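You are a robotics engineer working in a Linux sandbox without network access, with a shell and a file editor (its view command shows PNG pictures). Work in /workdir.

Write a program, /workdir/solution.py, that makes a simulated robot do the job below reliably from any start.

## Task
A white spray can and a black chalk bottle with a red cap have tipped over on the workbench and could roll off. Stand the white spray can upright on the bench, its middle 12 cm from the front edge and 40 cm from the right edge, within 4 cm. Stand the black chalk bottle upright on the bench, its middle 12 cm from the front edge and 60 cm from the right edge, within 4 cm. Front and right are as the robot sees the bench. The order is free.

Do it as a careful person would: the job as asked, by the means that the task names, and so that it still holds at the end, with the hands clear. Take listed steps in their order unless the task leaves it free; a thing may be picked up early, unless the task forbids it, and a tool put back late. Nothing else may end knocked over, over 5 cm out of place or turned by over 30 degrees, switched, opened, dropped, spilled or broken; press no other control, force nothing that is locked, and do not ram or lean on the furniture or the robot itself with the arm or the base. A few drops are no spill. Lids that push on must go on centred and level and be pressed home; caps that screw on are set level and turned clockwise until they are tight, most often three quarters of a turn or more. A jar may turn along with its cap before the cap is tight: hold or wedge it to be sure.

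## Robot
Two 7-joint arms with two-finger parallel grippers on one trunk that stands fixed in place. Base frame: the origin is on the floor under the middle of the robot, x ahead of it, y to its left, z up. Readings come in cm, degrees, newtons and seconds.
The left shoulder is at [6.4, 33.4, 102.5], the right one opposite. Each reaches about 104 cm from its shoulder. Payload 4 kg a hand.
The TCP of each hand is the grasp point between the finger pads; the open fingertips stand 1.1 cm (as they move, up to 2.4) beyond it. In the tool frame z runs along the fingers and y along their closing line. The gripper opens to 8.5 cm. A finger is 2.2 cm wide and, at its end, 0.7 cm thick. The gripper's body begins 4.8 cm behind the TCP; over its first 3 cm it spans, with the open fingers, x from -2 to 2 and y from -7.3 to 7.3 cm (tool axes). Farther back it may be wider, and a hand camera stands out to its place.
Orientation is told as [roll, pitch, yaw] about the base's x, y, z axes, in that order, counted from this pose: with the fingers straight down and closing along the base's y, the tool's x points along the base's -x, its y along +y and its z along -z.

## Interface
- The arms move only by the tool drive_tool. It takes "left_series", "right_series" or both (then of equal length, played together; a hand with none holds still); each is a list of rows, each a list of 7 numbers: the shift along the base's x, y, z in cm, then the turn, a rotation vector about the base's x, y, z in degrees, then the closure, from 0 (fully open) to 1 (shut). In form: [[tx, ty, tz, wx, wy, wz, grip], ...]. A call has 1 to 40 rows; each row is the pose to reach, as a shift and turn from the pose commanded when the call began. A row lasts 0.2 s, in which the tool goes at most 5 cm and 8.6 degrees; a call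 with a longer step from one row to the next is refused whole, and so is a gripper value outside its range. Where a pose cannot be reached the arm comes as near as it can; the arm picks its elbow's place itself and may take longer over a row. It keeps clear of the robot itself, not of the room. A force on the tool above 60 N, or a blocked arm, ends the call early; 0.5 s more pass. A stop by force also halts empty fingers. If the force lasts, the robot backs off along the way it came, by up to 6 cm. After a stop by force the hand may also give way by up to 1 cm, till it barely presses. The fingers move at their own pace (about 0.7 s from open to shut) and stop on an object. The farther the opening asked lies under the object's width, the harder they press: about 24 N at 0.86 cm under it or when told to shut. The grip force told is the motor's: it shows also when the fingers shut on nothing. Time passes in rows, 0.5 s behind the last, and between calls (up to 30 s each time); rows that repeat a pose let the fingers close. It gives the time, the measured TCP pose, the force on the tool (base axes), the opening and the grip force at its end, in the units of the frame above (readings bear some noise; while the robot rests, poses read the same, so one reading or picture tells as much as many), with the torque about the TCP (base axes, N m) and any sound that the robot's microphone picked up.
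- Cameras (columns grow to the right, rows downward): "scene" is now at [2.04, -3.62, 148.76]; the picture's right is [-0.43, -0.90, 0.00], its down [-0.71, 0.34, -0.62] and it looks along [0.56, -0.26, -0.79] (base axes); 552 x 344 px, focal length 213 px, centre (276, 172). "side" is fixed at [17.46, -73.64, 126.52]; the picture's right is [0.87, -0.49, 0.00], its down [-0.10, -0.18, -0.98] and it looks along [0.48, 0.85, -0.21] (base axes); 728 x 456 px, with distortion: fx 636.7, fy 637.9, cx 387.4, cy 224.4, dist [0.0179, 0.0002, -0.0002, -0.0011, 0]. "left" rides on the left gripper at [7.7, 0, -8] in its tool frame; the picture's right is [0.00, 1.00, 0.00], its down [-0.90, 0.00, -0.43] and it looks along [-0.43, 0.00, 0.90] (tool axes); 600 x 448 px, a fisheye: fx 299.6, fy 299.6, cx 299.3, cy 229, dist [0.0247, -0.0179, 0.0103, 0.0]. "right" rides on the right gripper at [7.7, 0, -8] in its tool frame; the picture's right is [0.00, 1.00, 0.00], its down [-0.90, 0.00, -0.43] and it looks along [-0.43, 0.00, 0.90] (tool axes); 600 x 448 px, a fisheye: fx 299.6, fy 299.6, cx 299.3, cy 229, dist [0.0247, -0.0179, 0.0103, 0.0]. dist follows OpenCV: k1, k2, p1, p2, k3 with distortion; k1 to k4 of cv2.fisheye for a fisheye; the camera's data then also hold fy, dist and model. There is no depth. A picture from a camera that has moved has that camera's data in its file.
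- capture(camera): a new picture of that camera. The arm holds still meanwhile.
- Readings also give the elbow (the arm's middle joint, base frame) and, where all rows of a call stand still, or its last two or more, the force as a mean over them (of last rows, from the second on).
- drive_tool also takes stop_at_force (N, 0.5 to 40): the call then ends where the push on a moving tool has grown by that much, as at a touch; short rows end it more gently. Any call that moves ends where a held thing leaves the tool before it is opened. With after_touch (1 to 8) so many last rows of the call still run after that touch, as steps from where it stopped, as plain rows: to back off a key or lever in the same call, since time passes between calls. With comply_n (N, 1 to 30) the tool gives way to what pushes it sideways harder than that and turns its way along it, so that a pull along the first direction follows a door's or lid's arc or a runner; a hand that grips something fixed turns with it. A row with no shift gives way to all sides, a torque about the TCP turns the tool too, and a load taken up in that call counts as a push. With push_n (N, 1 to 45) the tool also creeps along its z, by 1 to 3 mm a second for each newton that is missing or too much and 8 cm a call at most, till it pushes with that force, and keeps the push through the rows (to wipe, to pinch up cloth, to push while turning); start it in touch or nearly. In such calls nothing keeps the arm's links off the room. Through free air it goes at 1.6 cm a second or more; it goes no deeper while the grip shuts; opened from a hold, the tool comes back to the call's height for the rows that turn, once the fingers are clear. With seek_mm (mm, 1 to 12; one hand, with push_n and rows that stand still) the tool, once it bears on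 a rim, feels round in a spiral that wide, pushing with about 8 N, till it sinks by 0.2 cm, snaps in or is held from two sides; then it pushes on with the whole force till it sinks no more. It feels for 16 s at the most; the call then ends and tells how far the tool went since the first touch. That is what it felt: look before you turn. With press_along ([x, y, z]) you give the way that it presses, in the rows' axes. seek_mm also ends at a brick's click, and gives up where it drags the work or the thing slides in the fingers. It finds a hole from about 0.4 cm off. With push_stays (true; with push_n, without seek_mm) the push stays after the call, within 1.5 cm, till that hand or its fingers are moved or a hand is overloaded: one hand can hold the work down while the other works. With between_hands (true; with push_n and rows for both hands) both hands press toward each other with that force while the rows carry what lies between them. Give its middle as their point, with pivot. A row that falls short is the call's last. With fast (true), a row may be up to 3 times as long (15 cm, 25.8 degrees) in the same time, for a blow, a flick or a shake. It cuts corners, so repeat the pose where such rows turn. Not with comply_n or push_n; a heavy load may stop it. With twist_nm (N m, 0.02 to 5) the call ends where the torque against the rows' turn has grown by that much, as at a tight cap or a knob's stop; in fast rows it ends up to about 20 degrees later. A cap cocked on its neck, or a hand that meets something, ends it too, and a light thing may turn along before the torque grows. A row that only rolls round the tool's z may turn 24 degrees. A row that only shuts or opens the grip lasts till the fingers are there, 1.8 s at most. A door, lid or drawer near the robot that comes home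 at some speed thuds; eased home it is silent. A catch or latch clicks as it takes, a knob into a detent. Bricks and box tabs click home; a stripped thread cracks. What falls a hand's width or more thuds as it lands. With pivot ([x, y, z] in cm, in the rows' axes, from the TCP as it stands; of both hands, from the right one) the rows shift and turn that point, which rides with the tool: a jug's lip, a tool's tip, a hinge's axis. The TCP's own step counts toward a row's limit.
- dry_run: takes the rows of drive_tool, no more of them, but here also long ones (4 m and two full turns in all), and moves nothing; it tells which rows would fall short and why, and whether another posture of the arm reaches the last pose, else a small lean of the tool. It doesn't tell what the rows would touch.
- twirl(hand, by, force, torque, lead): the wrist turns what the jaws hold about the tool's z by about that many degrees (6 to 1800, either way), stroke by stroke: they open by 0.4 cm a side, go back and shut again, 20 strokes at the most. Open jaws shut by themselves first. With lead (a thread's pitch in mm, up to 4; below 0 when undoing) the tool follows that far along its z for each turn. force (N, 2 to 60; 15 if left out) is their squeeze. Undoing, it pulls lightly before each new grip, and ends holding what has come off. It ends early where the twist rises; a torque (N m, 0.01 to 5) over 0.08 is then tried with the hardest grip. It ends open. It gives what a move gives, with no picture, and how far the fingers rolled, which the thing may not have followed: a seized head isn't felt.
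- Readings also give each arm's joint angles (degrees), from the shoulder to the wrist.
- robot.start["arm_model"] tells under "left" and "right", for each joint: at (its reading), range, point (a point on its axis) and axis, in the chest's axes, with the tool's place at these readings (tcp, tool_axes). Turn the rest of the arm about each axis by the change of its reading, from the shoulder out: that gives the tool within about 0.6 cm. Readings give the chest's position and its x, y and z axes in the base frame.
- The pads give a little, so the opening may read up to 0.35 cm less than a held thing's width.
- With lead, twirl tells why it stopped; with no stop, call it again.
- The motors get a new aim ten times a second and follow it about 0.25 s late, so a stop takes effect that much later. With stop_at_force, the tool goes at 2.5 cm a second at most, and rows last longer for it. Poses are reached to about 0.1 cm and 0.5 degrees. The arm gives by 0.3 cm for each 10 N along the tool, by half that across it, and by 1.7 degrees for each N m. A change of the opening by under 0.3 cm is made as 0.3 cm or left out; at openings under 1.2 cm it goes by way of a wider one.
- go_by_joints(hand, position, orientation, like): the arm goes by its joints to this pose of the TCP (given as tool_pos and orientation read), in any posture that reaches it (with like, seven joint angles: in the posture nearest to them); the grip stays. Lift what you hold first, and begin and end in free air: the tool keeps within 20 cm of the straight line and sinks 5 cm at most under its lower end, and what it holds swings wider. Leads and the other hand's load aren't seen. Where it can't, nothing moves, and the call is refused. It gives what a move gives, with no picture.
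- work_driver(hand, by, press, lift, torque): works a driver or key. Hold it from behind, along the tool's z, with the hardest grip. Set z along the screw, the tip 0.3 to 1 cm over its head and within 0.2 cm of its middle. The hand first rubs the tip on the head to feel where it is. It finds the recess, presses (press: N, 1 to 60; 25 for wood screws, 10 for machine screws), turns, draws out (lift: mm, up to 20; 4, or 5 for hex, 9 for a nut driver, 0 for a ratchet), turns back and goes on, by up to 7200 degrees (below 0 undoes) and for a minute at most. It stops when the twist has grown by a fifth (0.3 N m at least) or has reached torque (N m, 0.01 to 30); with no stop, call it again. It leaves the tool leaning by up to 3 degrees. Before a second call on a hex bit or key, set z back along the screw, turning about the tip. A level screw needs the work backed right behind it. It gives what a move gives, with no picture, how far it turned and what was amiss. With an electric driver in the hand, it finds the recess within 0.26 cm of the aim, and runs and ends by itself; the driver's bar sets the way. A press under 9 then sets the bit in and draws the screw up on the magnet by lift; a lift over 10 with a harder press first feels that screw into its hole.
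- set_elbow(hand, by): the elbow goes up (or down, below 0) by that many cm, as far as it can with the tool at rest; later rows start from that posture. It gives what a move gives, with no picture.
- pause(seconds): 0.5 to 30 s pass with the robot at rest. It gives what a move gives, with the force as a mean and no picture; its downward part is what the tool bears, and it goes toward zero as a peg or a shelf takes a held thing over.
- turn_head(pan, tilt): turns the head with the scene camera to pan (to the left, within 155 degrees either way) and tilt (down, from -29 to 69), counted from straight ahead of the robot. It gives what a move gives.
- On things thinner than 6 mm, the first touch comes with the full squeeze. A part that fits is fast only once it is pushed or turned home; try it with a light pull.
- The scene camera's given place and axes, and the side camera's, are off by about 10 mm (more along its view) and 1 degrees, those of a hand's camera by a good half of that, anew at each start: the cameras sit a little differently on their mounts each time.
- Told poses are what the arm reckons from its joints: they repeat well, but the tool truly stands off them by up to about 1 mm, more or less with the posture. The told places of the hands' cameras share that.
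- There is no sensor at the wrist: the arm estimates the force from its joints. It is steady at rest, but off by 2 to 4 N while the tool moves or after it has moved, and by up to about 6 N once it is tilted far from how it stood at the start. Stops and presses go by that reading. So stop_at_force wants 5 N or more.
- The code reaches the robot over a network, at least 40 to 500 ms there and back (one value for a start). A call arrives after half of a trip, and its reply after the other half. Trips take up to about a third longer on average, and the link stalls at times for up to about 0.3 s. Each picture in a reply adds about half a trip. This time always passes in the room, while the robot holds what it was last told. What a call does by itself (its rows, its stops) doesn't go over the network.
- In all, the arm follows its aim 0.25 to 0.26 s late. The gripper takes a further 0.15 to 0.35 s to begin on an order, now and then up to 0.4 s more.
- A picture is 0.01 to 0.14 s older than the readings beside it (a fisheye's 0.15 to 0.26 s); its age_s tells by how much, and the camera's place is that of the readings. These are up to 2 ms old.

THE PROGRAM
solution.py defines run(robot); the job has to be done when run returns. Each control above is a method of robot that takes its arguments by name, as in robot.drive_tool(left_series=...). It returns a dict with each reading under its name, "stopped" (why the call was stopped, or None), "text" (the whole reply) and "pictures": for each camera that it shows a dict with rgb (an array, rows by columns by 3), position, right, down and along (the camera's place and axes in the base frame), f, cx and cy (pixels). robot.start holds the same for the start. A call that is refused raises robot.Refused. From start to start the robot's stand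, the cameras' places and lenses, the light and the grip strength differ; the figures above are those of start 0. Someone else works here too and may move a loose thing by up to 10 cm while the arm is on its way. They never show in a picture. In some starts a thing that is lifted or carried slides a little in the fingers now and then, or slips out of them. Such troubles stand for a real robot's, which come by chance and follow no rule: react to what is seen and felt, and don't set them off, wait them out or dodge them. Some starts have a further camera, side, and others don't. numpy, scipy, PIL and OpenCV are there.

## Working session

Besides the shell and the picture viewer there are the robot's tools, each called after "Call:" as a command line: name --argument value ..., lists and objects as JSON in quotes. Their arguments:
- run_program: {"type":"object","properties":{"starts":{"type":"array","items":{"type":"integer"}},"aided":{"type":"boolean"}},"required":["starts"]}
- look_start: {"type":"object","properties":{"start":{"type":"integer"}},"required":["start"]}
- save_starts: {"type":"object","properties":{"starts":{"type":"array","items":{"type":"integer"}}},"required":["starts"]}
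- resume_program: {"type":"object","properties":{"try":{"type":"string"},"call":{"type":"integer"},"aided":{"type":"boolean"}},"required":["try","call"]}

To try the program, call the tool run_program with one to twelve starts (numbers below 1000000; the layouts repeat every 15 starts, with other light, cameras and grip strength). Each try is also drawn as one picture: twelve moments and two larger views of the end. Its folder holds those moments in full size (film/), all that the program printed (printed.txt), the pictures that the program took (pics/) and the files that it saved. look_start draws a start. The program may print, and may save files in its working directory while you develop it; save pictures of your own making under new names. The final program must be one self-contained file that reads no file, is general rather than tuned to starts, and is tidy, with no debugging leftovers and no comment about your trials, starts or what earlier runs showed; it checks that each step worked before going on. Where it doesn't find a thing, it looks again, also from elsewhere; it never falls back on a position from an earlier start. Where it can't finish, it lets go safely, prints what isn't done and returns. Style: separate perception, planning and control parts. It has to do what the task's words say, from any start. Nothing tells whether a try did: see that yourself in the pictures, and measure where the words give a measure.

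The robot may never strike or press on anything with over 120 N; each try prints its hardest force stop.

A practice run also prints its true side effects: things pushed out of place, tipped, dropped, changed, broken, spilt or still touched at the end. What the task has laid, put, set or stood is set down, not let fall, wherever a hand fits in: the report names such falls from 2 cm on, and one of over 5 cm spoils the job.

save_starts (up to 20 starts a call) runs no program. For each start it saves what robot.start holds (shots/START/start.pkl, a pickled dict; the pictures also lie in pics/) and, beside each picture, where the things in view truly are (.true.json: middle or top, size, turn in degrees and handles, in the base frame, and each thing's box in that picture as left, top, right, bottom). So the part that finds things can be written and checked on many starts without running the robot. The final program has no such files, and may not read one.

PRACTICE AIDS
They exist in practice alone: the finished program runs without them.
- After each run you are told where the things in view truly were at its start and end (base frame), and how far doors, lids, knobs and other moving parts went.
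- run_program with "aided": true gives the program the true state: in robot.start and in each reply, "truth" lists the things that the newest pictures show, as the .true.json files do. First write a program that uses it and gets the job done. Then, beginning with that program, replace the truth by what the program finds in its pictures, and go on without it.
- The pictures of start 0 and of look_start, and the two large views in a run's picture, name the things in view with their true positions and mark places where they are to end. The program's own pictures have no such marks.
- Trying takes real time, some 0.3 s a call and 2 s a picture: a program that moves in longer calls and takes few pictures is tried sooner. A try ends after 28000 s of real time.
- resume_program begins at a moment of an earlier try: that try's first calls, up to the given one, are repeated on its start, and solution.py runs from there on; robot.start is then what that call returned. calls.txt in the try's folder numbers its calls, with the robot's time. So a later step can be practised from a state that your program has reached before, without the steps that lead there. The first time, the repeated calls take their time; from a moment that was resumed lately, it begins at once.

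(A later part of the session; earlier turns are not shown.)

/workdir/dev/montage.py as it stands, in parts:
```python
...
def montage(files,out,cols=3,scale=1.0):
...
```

View /workdir/dev/m_3115.png

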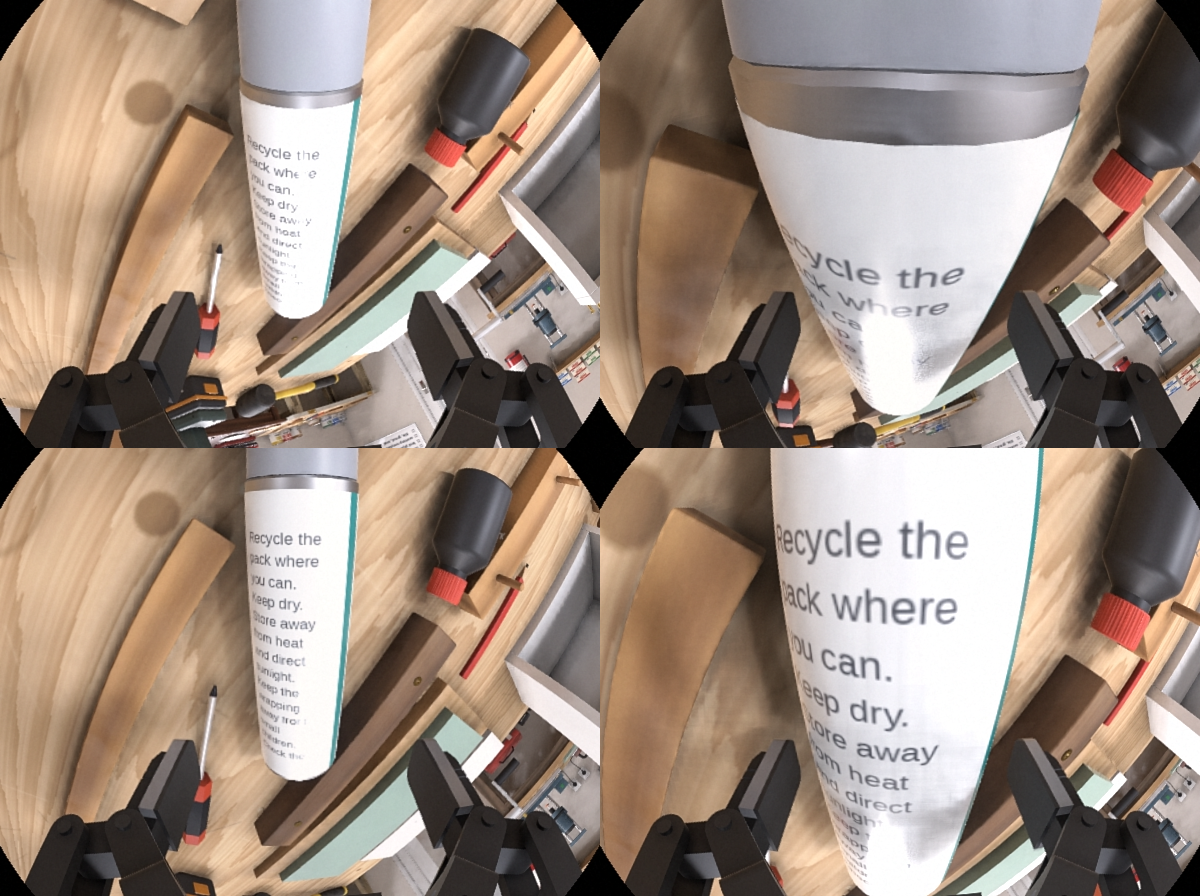

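Call:
run_program --starts '[205,206,207,208,209,210,211,212,213,214]'

```text
start 205: the program ran to its end; ended at 347 s after 144 calls; force stops 0; side effects: none; picture: runs/024_start205/film.png
truly, at the start (base frame, cm): fly spray can middle [77.3, -0.7, 91.1], turned 39.0 degrees; assembly bench top [92.0, 35.0, 88.0], turned 90.0 degrees; chalk bottle middle [85.2, 13.4, 90.5], turned -159.0 degrees; floor offcut middle [70.0, -20.0, 88.9], turned 90.0 degrees; floor offcut middle [64.0, 22.0, 88.9], turned 90.0 degrees
truly, at the end (base frame, cm): fly spray can middle [59.2, -24.1, 99.8], turned 74.0 degrees; assembly bench top [92.0, 35.0, 88.0], turned 90.0 degrees; chalk bottle middle [59.1, -5.1, 93.3], turned 110.0 degrees; fly spray cap middle [59.2, -24.1, 110.9], turned 74.0 degrees
truly, parts that move: dowel slides from 0 (shut) to 14 (open) mm: 0 at the start, 0 to 0 on the way, 0 at the end; bench impact driver chuck turns from 0 (shut) to 360 (open) degrees: -0 at the start, -0 to -0 on the way, -0 at the end; bench impact driver trigger slides from 0 (shut) to 7 (open) mm: -0 at the start, -0 to -0 on the way, -0 at the end; bench impact driver direction switch slides from -4 (shut) to 4 (open) mm: 4 at the start, 4 to 4 on the way, 4 at the end; bench drill chuck turns from 0 (shut) to 360 (open) degrees: -0 at the start, -0 to -0 on the way, -0 at the end; first old screw head turns from 0 (shut) to 360 (open) degrees: -0 at the start, -0 to -0 on the way, -0 at the end; bench drill direction switch slides from -4 (shut) to 4 (open) mm: 4 at the start, 4 to 4 on the way, 4 at the end; bench drill trigger slides from 0 (shut) to 7 (open) mm: -0 at the start, -0 to -0 on the way, -0 at the end

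start 206: the program ran to its end; ended at 371 s after 145 calls; force stops 0; side effects: none; picture: runs/024_start206/film.png
truly, at the start (base frame, cm): fly spray can middle [77.3, 4.3, 91.1], turned 39.0 degrees; chalk bottle middle [85.2, 18.5, 90.5], turned -159.0 degrees; fly spray cap middle [70.3, 13.0, 91.1], turned 39.0 degrees; floor offcut middle [64.0, 27.0, 88.9], turned 90.0 degrees
truly, at the end (base frame, cm): fly spray can middle [59.1, -19.8, 99.8], turned 89.0 degrees; assembly bench top [92.0, 40.0, 88.0], turned 90.0 degrees; chalk bottle middle [59.0, 0.3, 93.3], turned 126.0 degrees; fly spray cap middle [59.1, -19.8, 110.9], turned 89.0 degrees
truly, parts that move: dowel slides from 0 (shut) to 14 (open) mm: 0 at the start, 0 to 0 on the way, 0 at the end; bench impact driver chuck turns from 0 (shut) to 360 (open) degrees: -0 at the start, -0 to -0 on the way, -0 at the end; bench drill chuck turns from 0 (shut) to 360 (open) degrees: -0 at the start, -0 to -0 on the way, -0 at the end; bench drill direction switch slides from -4 (shut) to 4 (open) mm: 4 at the start, 4 to 4 on the way, 4 at the end; bench drill trigger slides from 0 (shut) to 7 (open) mm: -0 at the start, -0 to -0 on the way, -0 at the end; second old screw head turns from 0 (shut) to 360 (open) degrees: -0 at the start, -0 to -0 on the way, -0 at the end; first old screw head turns from 0 (shut) to 360 (open) degrees: -0 at the start, -0 to -0 on the way, -0 at the end; front right screw slides from 0 (shut) to 22 (open) mm: 0 at the start, 0 to 0 on the way, 0 at the end

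start 207: the program ran to its end; ended at 360 s after 145 calls; force stops 0; side effects: none; picture: runs/024_start207/film.png
truly, at the start (base frame, cm): fly spray can middle [77.3, -0.7, 91.1], turned 39.0 degrees; assembly bench top [92.0, 35.0, 88.0], turned 90.0 degrees; chalk bottle middle [85.2, 13.5, 90.5], turned -159.0 degrees; floor offcut middle [64.0, 22.0, 88.9], turned 90.0 degrees; fly spray cap middle [70.3, 8.0, 91.1], turned 39.0 degrees; floor offcut middle [70.0, -20.0, 88.9], turned 90.0 degrees; waste elbow middle [74.5, 22.5, 90.3], turned 89.0 degrees
truly, at the end (base frame, cm): fly spray can middle [59.3, -24.6, 99.8], turned 75.0 degrees; assembly bench top [92.0, 35.0, 88.0], turned 90.0 degrees; chalk bottle middle [59.2, -4.9, 93.3], turned 118.0 degrees; fly spray cap middle [59.3, -24.6, 110.9], turned 75.0 degrees
truly, parts that move: dowel slides from 0 (shut) to 14 (open) mm: 0 at the start, 0 to 0 on the way, 0 at the end; bench impact driver chuck turns from 0 (shut) to 360 (open) degrees: -0 at the start, -0 to -0 on the way, -0 at the end; bench impact driver trigger slides from 0 (shut) to 7 (open) mm: -0 at the start, -0 to -0 on the way, -0 at the end; bench impact driver direction switch slides from -4 (shut) to 4 (open) mm: 4 at the start, 4 to 4 on the way, 4 at the end; bench drill chuck turns from 0 (shut) to 360 (open) degrees: -0 at the start, -0 to -0 on the way, -0 at the end; bench drill trigger slides from 0 (shut) to 7 (open) mm: -0 at the start, -0 to -0 on the way, -0 at the end; first old screw head turns from 0 (shut) to 360 (open) degrees: -0 at the start, -0 to -0 on the way, -0 at the end; bench drill direction switch slides from -4 (shut) to 4 (open) mm: 4 at the start, 4 to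 4 on the way, 4 at the end

start 208: the program ran to its end; ended at 415 s after 146 calls; force stops 0; side effects: none; picture: runs/024_start208/film.png
truly, at the start (base frame, cm): fly spray can middle [77.3, -0.7, 91.1], turned 39.0 degrees; assembly bench top [92.0, 35.0, 88.0], turned 90.0 degrees; chalk bottle middle [85.2, 13.5, 90.5], turned -159.0 degrees; floor offcut middle [64.0, 22.0, 88.9], turned 90.0 degrees; fly spray cap middle [70.3, 8.0, 91.1], turned 39.0 degrees
truly, at the end (base frame, cm): fly spray can middle [59.2, -24.5, 99.8], turned 74.0 degrees; assembly bench top [92.0, 35.0, 88.0], turned 90.0 degrees; chalk bottle middle [59.1, -4.8, 93.3], turned 113.0 degrees; fly spray cap middle [59.2, -24.5, 110.9], turned 74.0 degrees
truly, parts that move: dowel slides from 0 (shut) to 14 (open) mm: 0 at the start, 0 to 0 on the way, 0 at the end; bench impact driver chuck turns from 0 (shut) to 360 (open) degrees: -0 at the start, -0 to -0 on the way, -0 at the end; bench impact driver trigger slides from 0 (shut) to 7 (open) mm: -0 at the start, -0 to -0 on the way, -0 at the end; bench impact driver direction switch slides from -4 (shut) to 4 (open) mm: 4 at the start, 4 to 4 on the way, 4 at the end; bench drill chuck turns from 0 (shut) to 360 (open) degrees: -0 at the start, -0 to -0 on the way, -0 at the end; bench drill direction switch slides from -4 (shut) to 4 (open) mm: 4 at the start, 4 to 4 on the way, 4 at the end; bench drill trigger slides from 0 (shut) to 7 (open) mm: -0 at the start, -0 to -0 on the way, -0 at the end; first old screw head turns from 0 (shut) to 360 (open) degrees: -0 at the start, -0 to -0 on the way, -0 at the end

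start 209: the program ran to its end; ended at 452 s after 177 calls; force stops 0; side effects: none; picture: runs/024_start209/film.png
truly, at the start (base frame, cm): fly spray can middle [77.3, -0.7, 91.1], turned 39.0 degrees; assembly bench top [92.0, 35.0, 88.0], turned 90.0 degrees; chalk bottle middle [85.2, 13.4, 90.5], turned -159.0 degrees; floor offcut middle [64.0, 22.0, 88.9], turned 90.0 degrees; fly spray cap middle [70.3, 8.0, 91.1], turned 39.0 degrees; waste elbow middle [74.6, 22.4, 90.3], turned 89.0 degrees
truly, at the end (base frame, cm): fly spray can middle [59.0, -24.6, 99.8], turned 73.0 degrees; assembly bench top [92.0, 35.0, 88.0], turned 90.0 degrees; chalk bottle middle [59.0, -5.0, 93.3], turned 79.0 degrees; fly spray cap middle [59.0, -24.6, 110.9], turned 73.0 degrees
truly, parts that move: dowel slides from 0 (shut) to 14 (open) mm: 0 at the start, 0 to 0 on the way, 0 at the end; bench impact driver chuck turns from 0 (shut) to 360 (open) degrees: -0 at the start, -0 to -0 on the way, -0 at the end; bench impact driver trigger slides from 0 (shut) to 7 (open) mm: -0 at the start, -0 to -0 on the way, -0 at the end; bench drill chuck turns from 0 (shut) to 360 (open) degrees: -0 at the start, -0 to -0 on the way, -0 at the end; bench drill direction switch slides from -4 (shut) to 4 (open) mm: 4 at the start, 4 to 4 on the way, 4 at the end; bench drill trigger slides from 0 (shut) to 7 (open) mm: -0 at the start, -0 to -0 on the way, -0 at the end; first old screw head turns from 0 (shut) to 360 (open) degrees: -0 at the start, -0 to -0 on the way, -0 at the end; second old screw head turns from 0 (shut) to 360 (open) degrees: -0 at the start, -0 to -0 on the way, -0 at the end

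start 210: the program ran to its end; ended at 1009 s after 421 calls; force stops 0; side effects: none; picture: runs/024_start210/film.png
truly, at the start (base frame, cm): fly spray can middle [72.3, -5.7, 91.1], turned 39.0 degrees; chalk bottle middle [80.2, 8.5, 90.5], turned -159.0 degrees; floor offcut middle [59.0, 17.0, 88.9], turned 90.0 degrees; fly spray cap middle [65.3, 3.0, 91.1], turned 39.0 degrees; waste elbow middle [69.5, 17.5, 90.3], turned 89.0 degrees
truly, at the end (base frame, cm): fly spray can middle [54.2, -29.8, 99.8], turned 11.0 degrees; assembly bench top [87.0, 30.0, 88.0], turned 90.0 degrees; chalk bottle middle [54.1, -9.5, 93.3], turned 135.0 degrees; fly spray cap middle [54.2, -29.8, 110.9], turned 11.0 degrees
truly, parts that move: dowel slides from 0 (shut) to 14 (open) mm: 0 at the start, 0 to 0 on the way, 0 at the end; bench impact driver chuck turns from 0 (shut) to 360 (open) degrees: -0 at the start, -0 to -0 on the way, -0 at the end; bench impact driver trigger slides from 0 (shut) to 7 (open) mm: -0 at the start, -0 to -0 on the way, -0 at the end; bench impact driver direction switch slides from -4 (shut) to 4 (open) mm: 4 at the start, 4 to 4 on the way, 4 at the end; bench drill chuck turns from 0 (shut) to 360 (open) degrees: -0 at the start, -0 to -0 on the way, -0 at the end; first old screw head turns from 0 (shut) to 360 (open) degrees: -0 at the start, -0 to -0 on the way, -0 at the end; second old screw head turns from 0 (shut) to 360 (open) degrees: -0 at the start, -0 to -0 on the way, -0 at the end; bench drill direction switch slides from -4 (shut) to 4 (open) mm: 4 at the start, 4 to 4 on the way, 4 at the end
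Setback: the white spray can is no longer where it was.
Setback: the white spray can is no longer where it was.
Setback: carrying the white spray can ended early: stopped in row 13 (right hand): the held thing left the tool; the commanded pose is now the measured one.
Setback: carrying the black chalk bottle ended early: stopped in row 3 (left hand): the held thing left the tool; the commanded pose is now the measured one.
Setback: carrying the black chalk bottle ended early: stopped in row 13 (left hand): the held thing left the tool; the commanded pose is now the measured one.
Setback: carrying the black chalk bottle ended early: stopped in row 11 (right hand): the held thing left the tool; the commanded pose is now the measured one.

start 211: the program ran to its end; ended at 942 s after 355 calls; force stops 0; side effects: none; picture: runs/024_start211/film.png
truly, at the start (base frame, cm): fly spray can middle [77.3, 4.3, 91.1], turned 39.0 degrees; assembly bench top [92.0, 40.0, 88.0], turned 90.0 degrees; chalk bottle middle [85.2, 18.4, 90.5], turned -159.0 degrees; floor offcut middle [70.0, -15.0, 88.9], turned 90.0 degrees; floor offcut middle [64.0, 27.0, 88.9], turned 90.0 degrees; fly spray cap middle [70.3, 13.0, 91.1], turned 39.0 degrees
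truly, at the end (base frame, cm): fly spray can middle [58.2, -18.5, 99.8], turned 31.0 degrees; assembly bench top [92.0, 40.0, 88.0], turned 90.0 degrees; chalk bottle middle [59.1, 0.3, 93.3], turned 128.0 degrees; fly spray cap middle [58.2, -18.5, 110.9], turned 31.0 degrees
truly, parts that move: dowel slides from 0 (shut) to 14 (open) mm: 0 at the start, 0 to 0 on the way, 0 at the end; bench impact driver chuck turns from 0 (shut) to 360 (open) degrees: -0 at the start, -0 to -0 on the way, -0 at the end; bench drill chuck turns from 0 (shut) to 360 (open) degrees: -0 at the start, -0 to -0 on the way, -0 at the end; bench drill direction switch slides from -4 (shut) to 4 (open) mm: 4 at the start, 4 to 4 on the way, 4 at the end; bench drill trigger slides from 0 (shut) to 7 (open) mm: -0 at the start, -0 to -0 on the way, -0 at the end; second old screw head turns from 0 (shut) to 360 (open) degrees: -0 at the start, -0 to -0 on the way, -0 at the end; first old screw head turns from 0 (shut) to 360 (open) degrees: -0 at the start, -0 to -0 on the way, -0 at the end; front right screw slides from 0 (shut) to 22 (open) mm: 0 at the start, 0 to 0 on the way, 0 at the end
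Setback: carrying the black chalk bottle ended early: stopped in row 1 (left hand): the held thing left the tool; the commanded pose is now the measured one.
Setback: carrying the black chalk bottle ended early: stopped in row 5 (left hand): the held thing left the tool; the commanded pose is now the measured one.
Setback: carrying the black chalk bottle ended early: stopped in row 19 (left hand): the held thing left the tool; the commanded pose is now the measured one.
Setback: carrying the black chalk bottle ended early: stopped in row 20 (left hand): the held thing left the tool; the commanded pose is now the measured one.

start 212: the program ran to its end; ended at 411 s after 146 calls; force stops 0; side effects: none; picture: runs/024_start212/film.png
truly, at the start (base frame, cm): fly spray can middle [77.3, -0.7, 91.1], turned 39.0 degrees; assembly bench top [92.0, 35.0, 88.0], turned 90.0 degrees; chalk bottle middle [85.2, 13.5, 90.5], turned -159.0 degrees; floor offcut middle [64.0, 22.0, 88.9], turned 90.0 degrees; fly spray cap middle [70.3, 8.0, 91.1], turned 39.0 degrees; floor offcut middle [70.0, -20.0, 88.9], turned 90.0 degrees
truly, at the end (base frame, cm): fly spray can middle [59.0, -25.1, 99.8], turned 73.0 degrees; assembly bench top [92.0, 35.0, 88.0], turned 90.0 degrees; chalk bottle middle [59.0, -4.7, 93.3], turned 109.0 degrees; fly spray cap middle [59.0, -25.1, 110.9], turned 73.0 degrees
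truly, parts that move: dowel slides from 0 (shut) to 14 (open) mm: 0 at the start, 0 to 0 on the way, 0 at the end; bench impact driver chuck turns from 0 (shut) to 360 (open) degrees: -0 at the start, -0 to -0 on the way, -0 at the end; bench impact driver trigger slides from 0 (shut) to 7 (open) mm: -0 at the start, -0 to -0 on the way, -0 at the end; bench drill chuck turns from 0 (shut) to 360 (open) degrees: -0 at the start, -0 to -0 on the way, -0 at the end; bench drill direction switch slides from -4 (shut) to 4 (open) mm: 4 at the start, 4 to 4 on the way, 4 at the end; bench drill trigger slides from 0 (shut) to 7 (open) mm: -0 at the start, -0 to -0 on the way, -0 at the end; first old screw head turns from 0 (shut) to 360 (open) degrees: -0 at the start, -0 to -0 on the way, -0 at the end; second old screw head turns from 0 (shut) to 360 (open) degrees: -0 at the start, -0 to -0 on the way, -0 at the end

start 213: the program ran to its end; ended at 637 s after 272 calls; force stops 0; side effects: none; picture: runs/024_start213/film.png
truly, at the start (base frame, cm): fly spray can middle [72.3, -5.7, 91.1], turned 39.0 degrees; assembly bench top [87.0, 30.0, 88.0], turned 90.0 degrees; chalk bottle middle [80.2, 8.5, 90.5], turned -159.0 degrees; floor offcut middle [65.0, -25.0, 88.9], turned 90.0 degrees; floor offcut middle [59.0, 17.0, 88.9], turned 90.0 degrees; fly spray cap middle [65.3, 3.0, 91.1], turned 39.0 degrees; waste elbow middle [69.5, 17.5, 90.3], turned 89.0 degrees; cross-head screwdriver middle [74.3, -22.3, 89.2], turned 110.0 degrees
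truly, at the end (base frame, cm): fly spray can middle [54.2, -29.8, 99.8], turned 90.0 degrees; assembly bench top [87.0, 30.0, 88.0], turned 90.0 degrees; chalk bottle middle [54.1, -9.9, 93.3], turned -177.0 degrees; fly spray cap middle [54.2, -29.8, 110.9], turned 90.0 degrees
truly, parts that move: dowel slides from 0 (shut) to 14 (open) mm: 0 at the start, 0 to 0 on the way, 0 at the end; bench impact driver chuck turns from 0 (shut) to 360 (open) degrees: -0 at the start, -0 to -0 on the way, -0 at the end; bench impact driver trigger slides from 0 (shut) to 7 (open) mm: -0 at the start, -0 to -0 on the way, -0 at the end; bench impact driver direction switch slides from -4 (shut) to 4 (open) mm: 4 at the start, 4 to 4 on the way, 4 at the end; bench drill chuck turns from 0 (shut) to 360 (open) degrees: -0 at the start, -0 to -0 on the way, -0 at the end; bench drill direction switch slides from -4 (shut) to 4 (open) mm: 4 at the start, 4 to 4 on the way, 4 at the end; bench drill trigger slides from 0 (shut) to 7 (open) mm: -0 at the start, -0 to -0 on the way, -0 at the end; first old screw head turns from 0 (shut) to 360 (open) degrees: -0 at the start, -0 to -0 on the way, -0 at the end
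Setback: carrying the white spray can ended early: stopped in row 1 (right hand): the held thing left the tool; the commanded pose is now the measured one.
Setback: carrying the white spray can ended early: stopped in row 11 (right hand): the held thing left the tool; the commanded pose is now the measured one.
Setback: carrying the white spray can ended early: stopped in row 7 (right hand): the held thing left the tool; the commanded pose is now the measured one.
Setback: carrying the black chalk bottle ended early: stopped in row 10 (left hand): the held thing left the tool; the commanded pose is now the measured one.
Setback: carrying the black chalk bottle ended early: stopped in row 8 (right hand): the held thing left the tool; the commanded pose is now the measured one.

start 214: the program ran to its end; ended at 414 s after 146 calls; force stops 0; side effects: none; picture: runs/024_start214/film.png
truly, at the start (base frame, cm): fly spray can middle [77.3, 4.3, 91.1], turned 39.0 degrees; assembly bench top [92.0, 40.0, 88.0], turned 90.0 degrees; chalk bottle middle [85.2, 18.4, 90.5], turned -159.0 degrees; floor offcut middle [64.0, 27.0, 88.9], turned 90.0 degrees; fly spray cap middle [70.3, 13.0, 91.1], turned 39.0 degrees; floor offcut middle [70.0, -15.0, 88.9], turned 90.0 degrees; waste elbow middle [74.6, 27.4, 90.3], turned 89.0 degrees; cross-head screwdriver middle [79.3, -12.3, 89.2], turned 110.0 degrees
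truly, at the end (base frame, cm): fly spray can middle [59.2, -19.7, 99.8], turned 106.0 degrees; assembly bench top [92.0, 40.0, 88.0], turned 90.0 degrees; chalk bottle middle [59.2, 0.0, 93.3], turned 117.0 degrees; fly spray cap middle [59.2, -19.7, 110.9], turned 106.0 degrees
truly, parts that move: dowel slides from 0 (shut) to 14 (open) mm: 0 at the start, 0 to 0 on the way, 0 at the end; bench impact driver chuck turns from 0 (shut) to 360 (open) degrees: -0 at the start, -0 to -0 on the way, -0 at the end; bench drill chuck turns from 0 (shut) to 360 (open) degrees: -0 at the start, -0 to -0 on the way, -0 at the end; bench drill direction switch slides from -4 (shut) to 4 (open) mm: 4 at the start, 4 to 4 on the way, 4 at the end; bench drill trigger slides from 0 (shut) to 7 (open) mm: -0 at the start, -0 to -0 on the way, -0 at the end; second old screw head turns from 0 (shut) to 360 (open) degrees: -0 at the start, -0 to -0 on the way, -0 at the end; first old screw head turns from 0 (shut) to 360 (open) degrees: -0 at the start, -0 to -0 on the way, -0 at the end; cam lock turns from 0 (shut) to 180 (open) degrees: 0 at the start, 0 to 0 on the way, 0 at the end
```

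View /workdir/runs/024_start210/film.png

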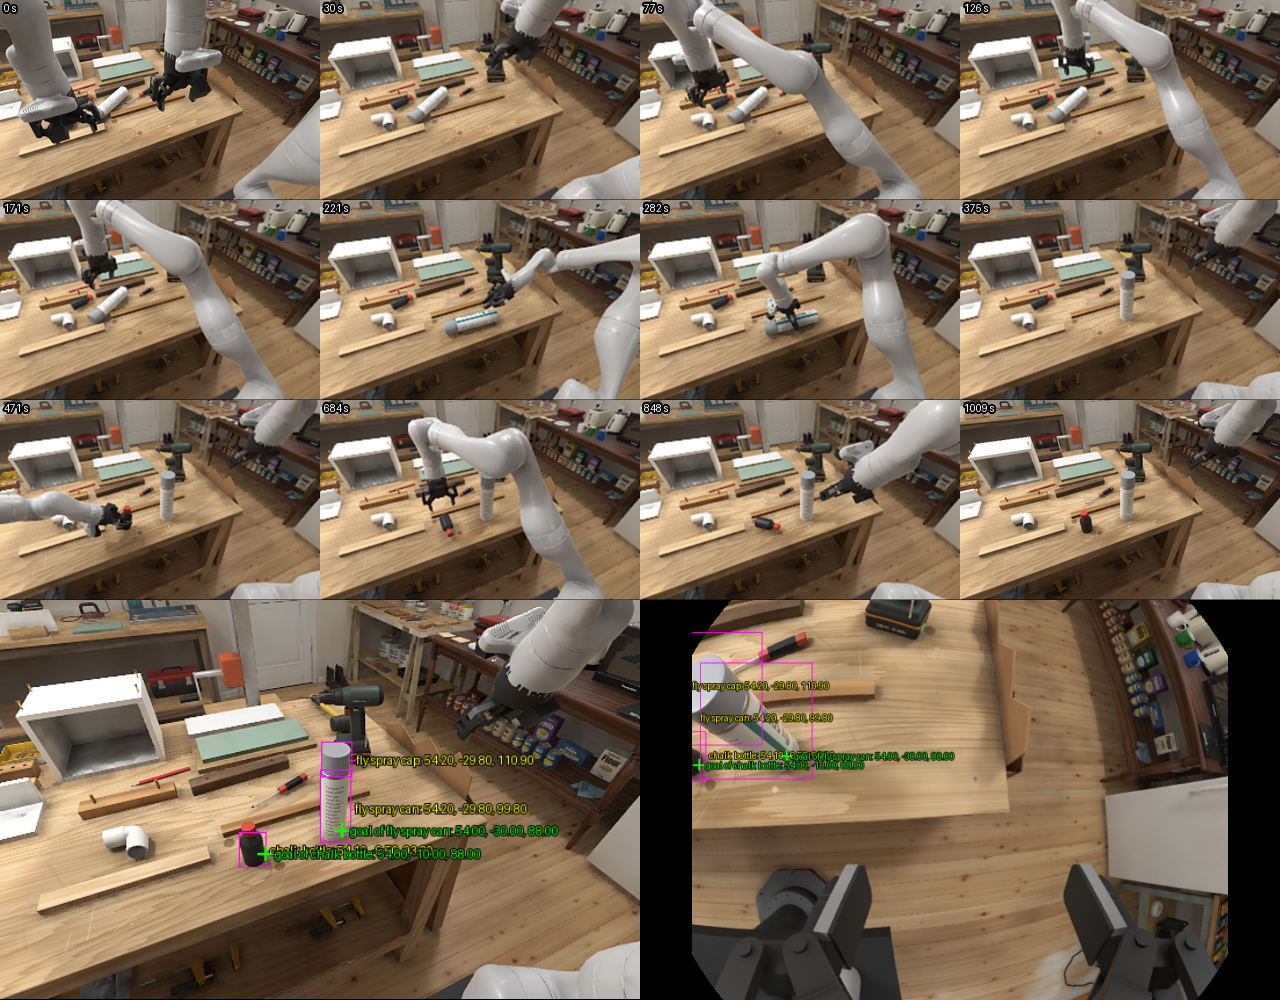

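View /workdir/runs/024_start211/film.png

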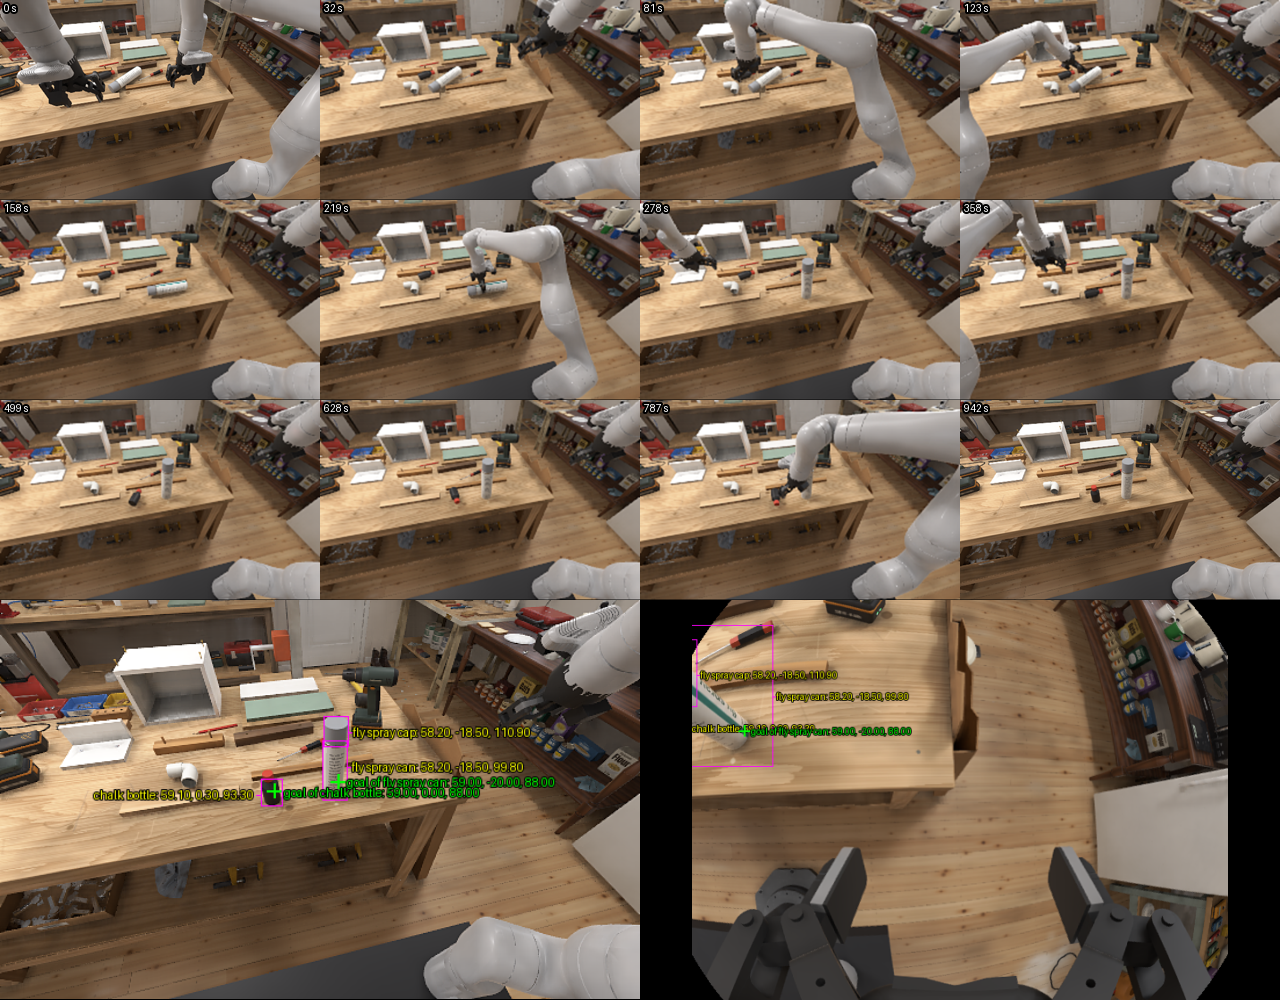

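View /workdir/runs/024_start213/film.png

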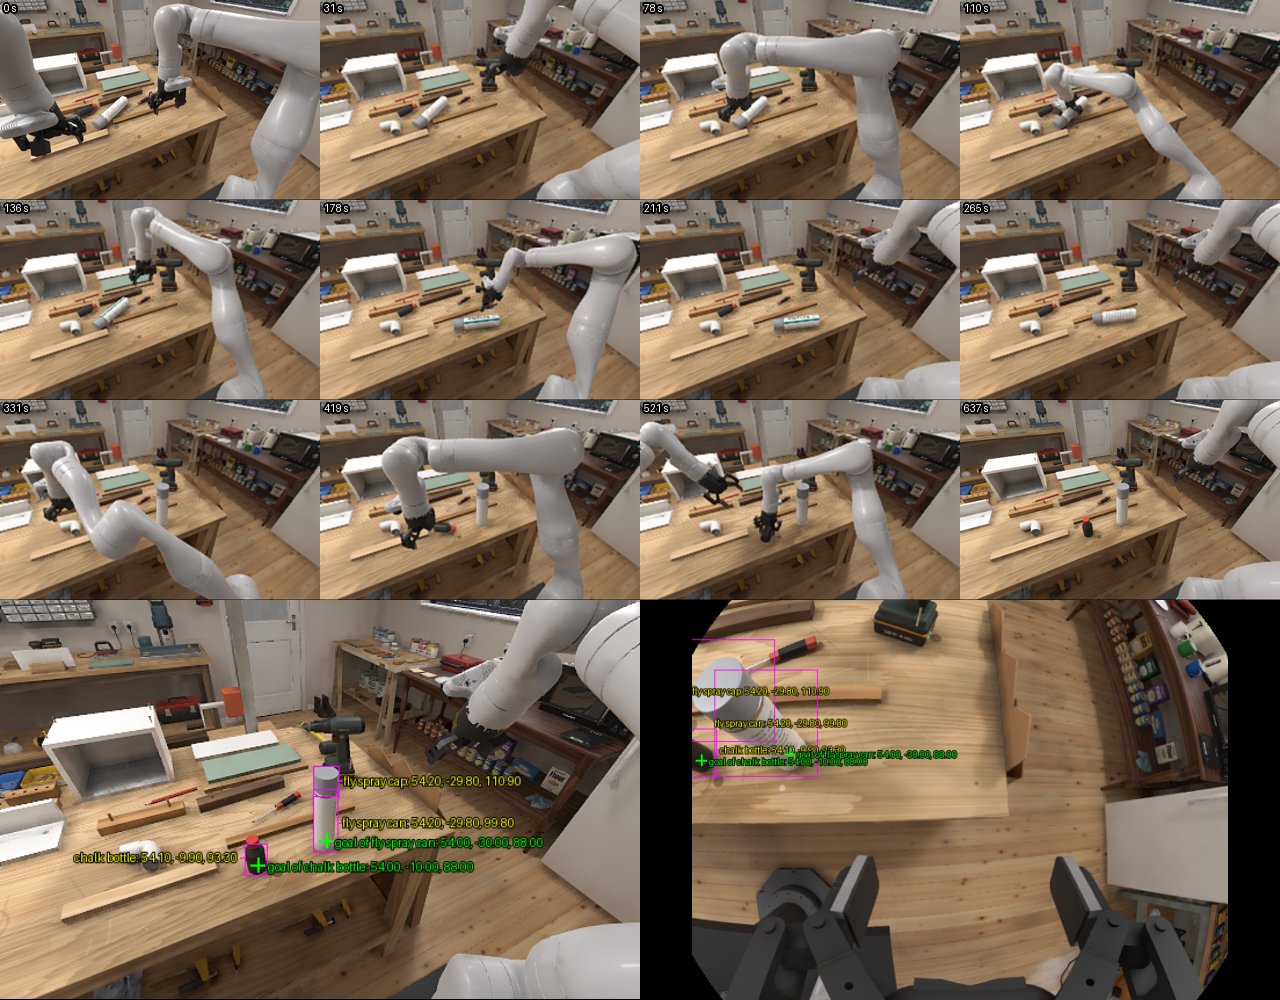

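View /workdir/runs/024_start209/film.png

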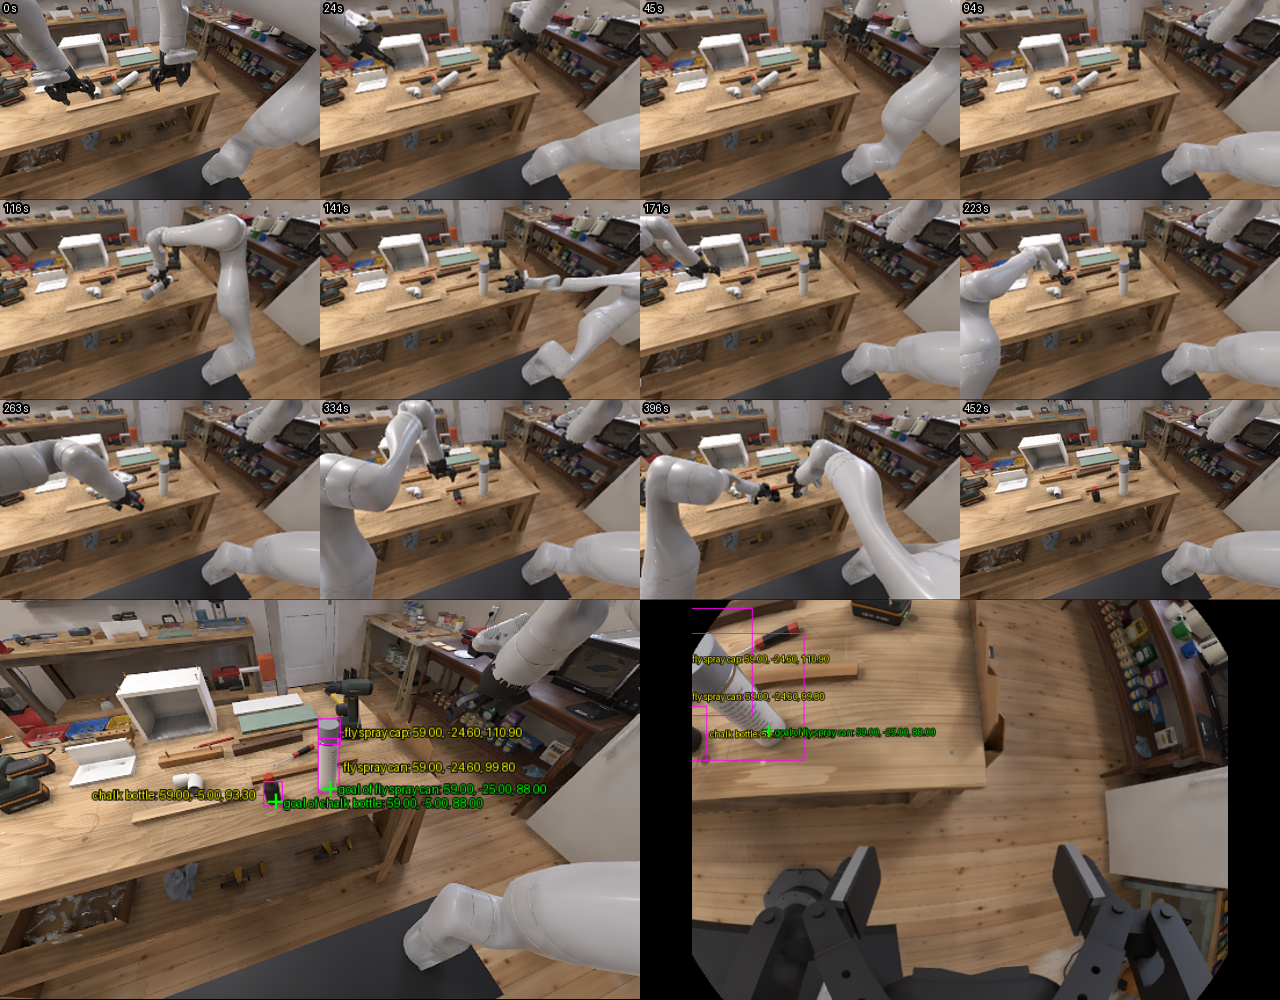

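```bash
cd /workdir; cmp solution.py keep/solution_023.py && cmp solution.py runs/024_start214/solution.py && echo same; grep -c "left the tool" runs/02[34]_*/printed.txt | grep -v ":0"; grep -c "no longer where" runs/02[34]_*/printed.txt | grep -v ":0"; grep -l "Not done" runs/02[34]_*/printed.txt; grep -n -i -E "truth|open\(|pickle|imwrite|DEBUG|TODO" solution.py
```

```text
same
runs/023_start201/printed.txt:2
runs/023_start3115/printed.txt:1
runs/023_start3118/printed.txt:1
runs/023_start3123/printed.txt:1
runs/024_start210/printed.txt:4
runs/024_start211/printed.txt:4
runs/024_start213/printed.txt:5
runs/023_start3115/printed.txt:1
runs/024_start210/printed.txt:2
```

```bash
cd /workdir && ls runs/024_start211/film | tr '\n' ' ' && python - <<'EOF'
import glob,cv2,numpy as np,sys
sys.path.insert(0,'dev'); from montage import montage
tiles=[]
for d in ['024_start211','024_start210','024_start213','023_start201','023_start3115','023_start3118','023_start3123','024_start209']:
    fs=sorted(glob.glob(f'runs/{d}/film/*')); ims=[cv2.imread(f) for f in fs]; ims=[i for i in ims if i is not None and i.shape==ims[0].shape]
    a,b=ims[1],ims[11]
    ga,gb=(cv2.cvtColor(i,cv2.COLOR_BGR2GRAY) for i in (a,b)); o=np.dstack([gb,gb,ga])
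    h,w=ga.shape; o=o[int(.15*h):int(.8*h),int(.05*w):int(.75*w)]
    o=cv2.resize(o,(640,372),interpolation=cv2.INTER_CUBIC); cv2.putText(o,d,(5,18),0,.6,(0,255,255),2); tiles.append(o)
montage(tiles,'dev/m_moved.png',2)
EOF
```

```text
00_0s.png 01_32s.png 02_81s.png 03_123s.png 04_158s.png 05_219s.png 06_278s.png 07_358s.png 08_499s.png 09_628s.png 10_787s.png 11_942s.png 
```

View /workdir/dev/m_moved.png

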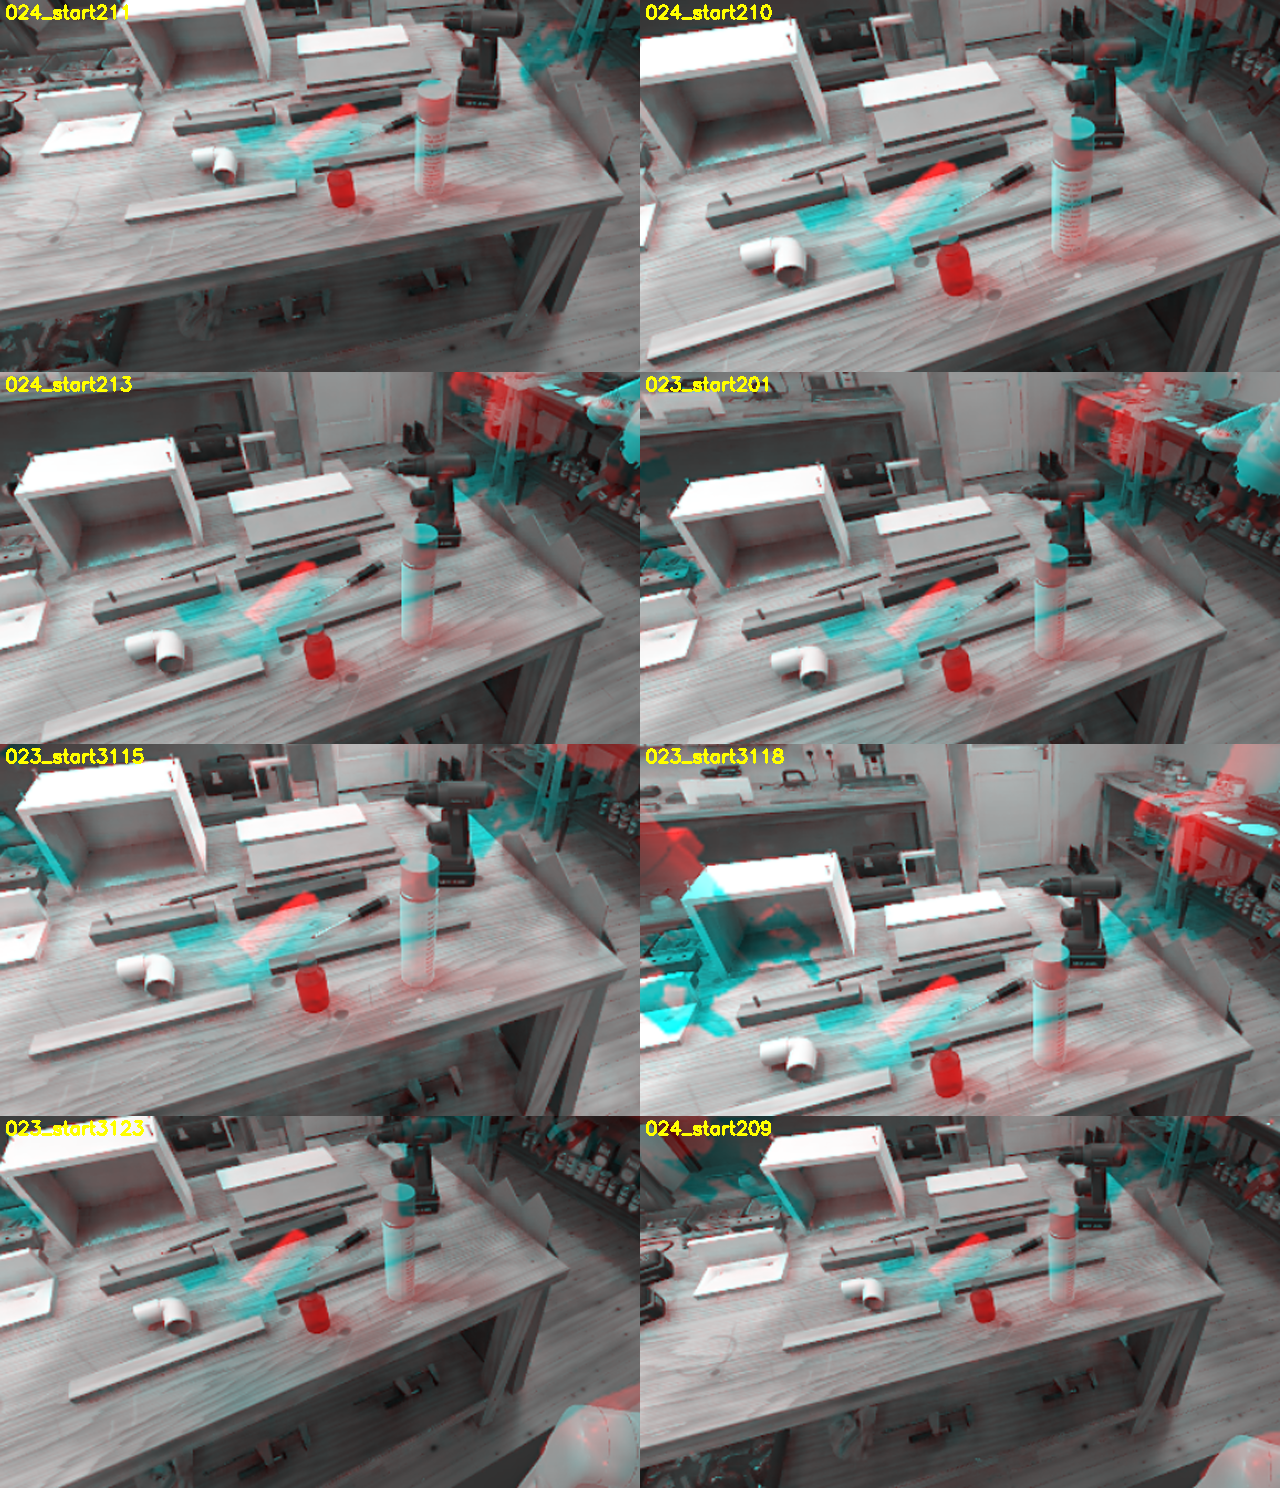

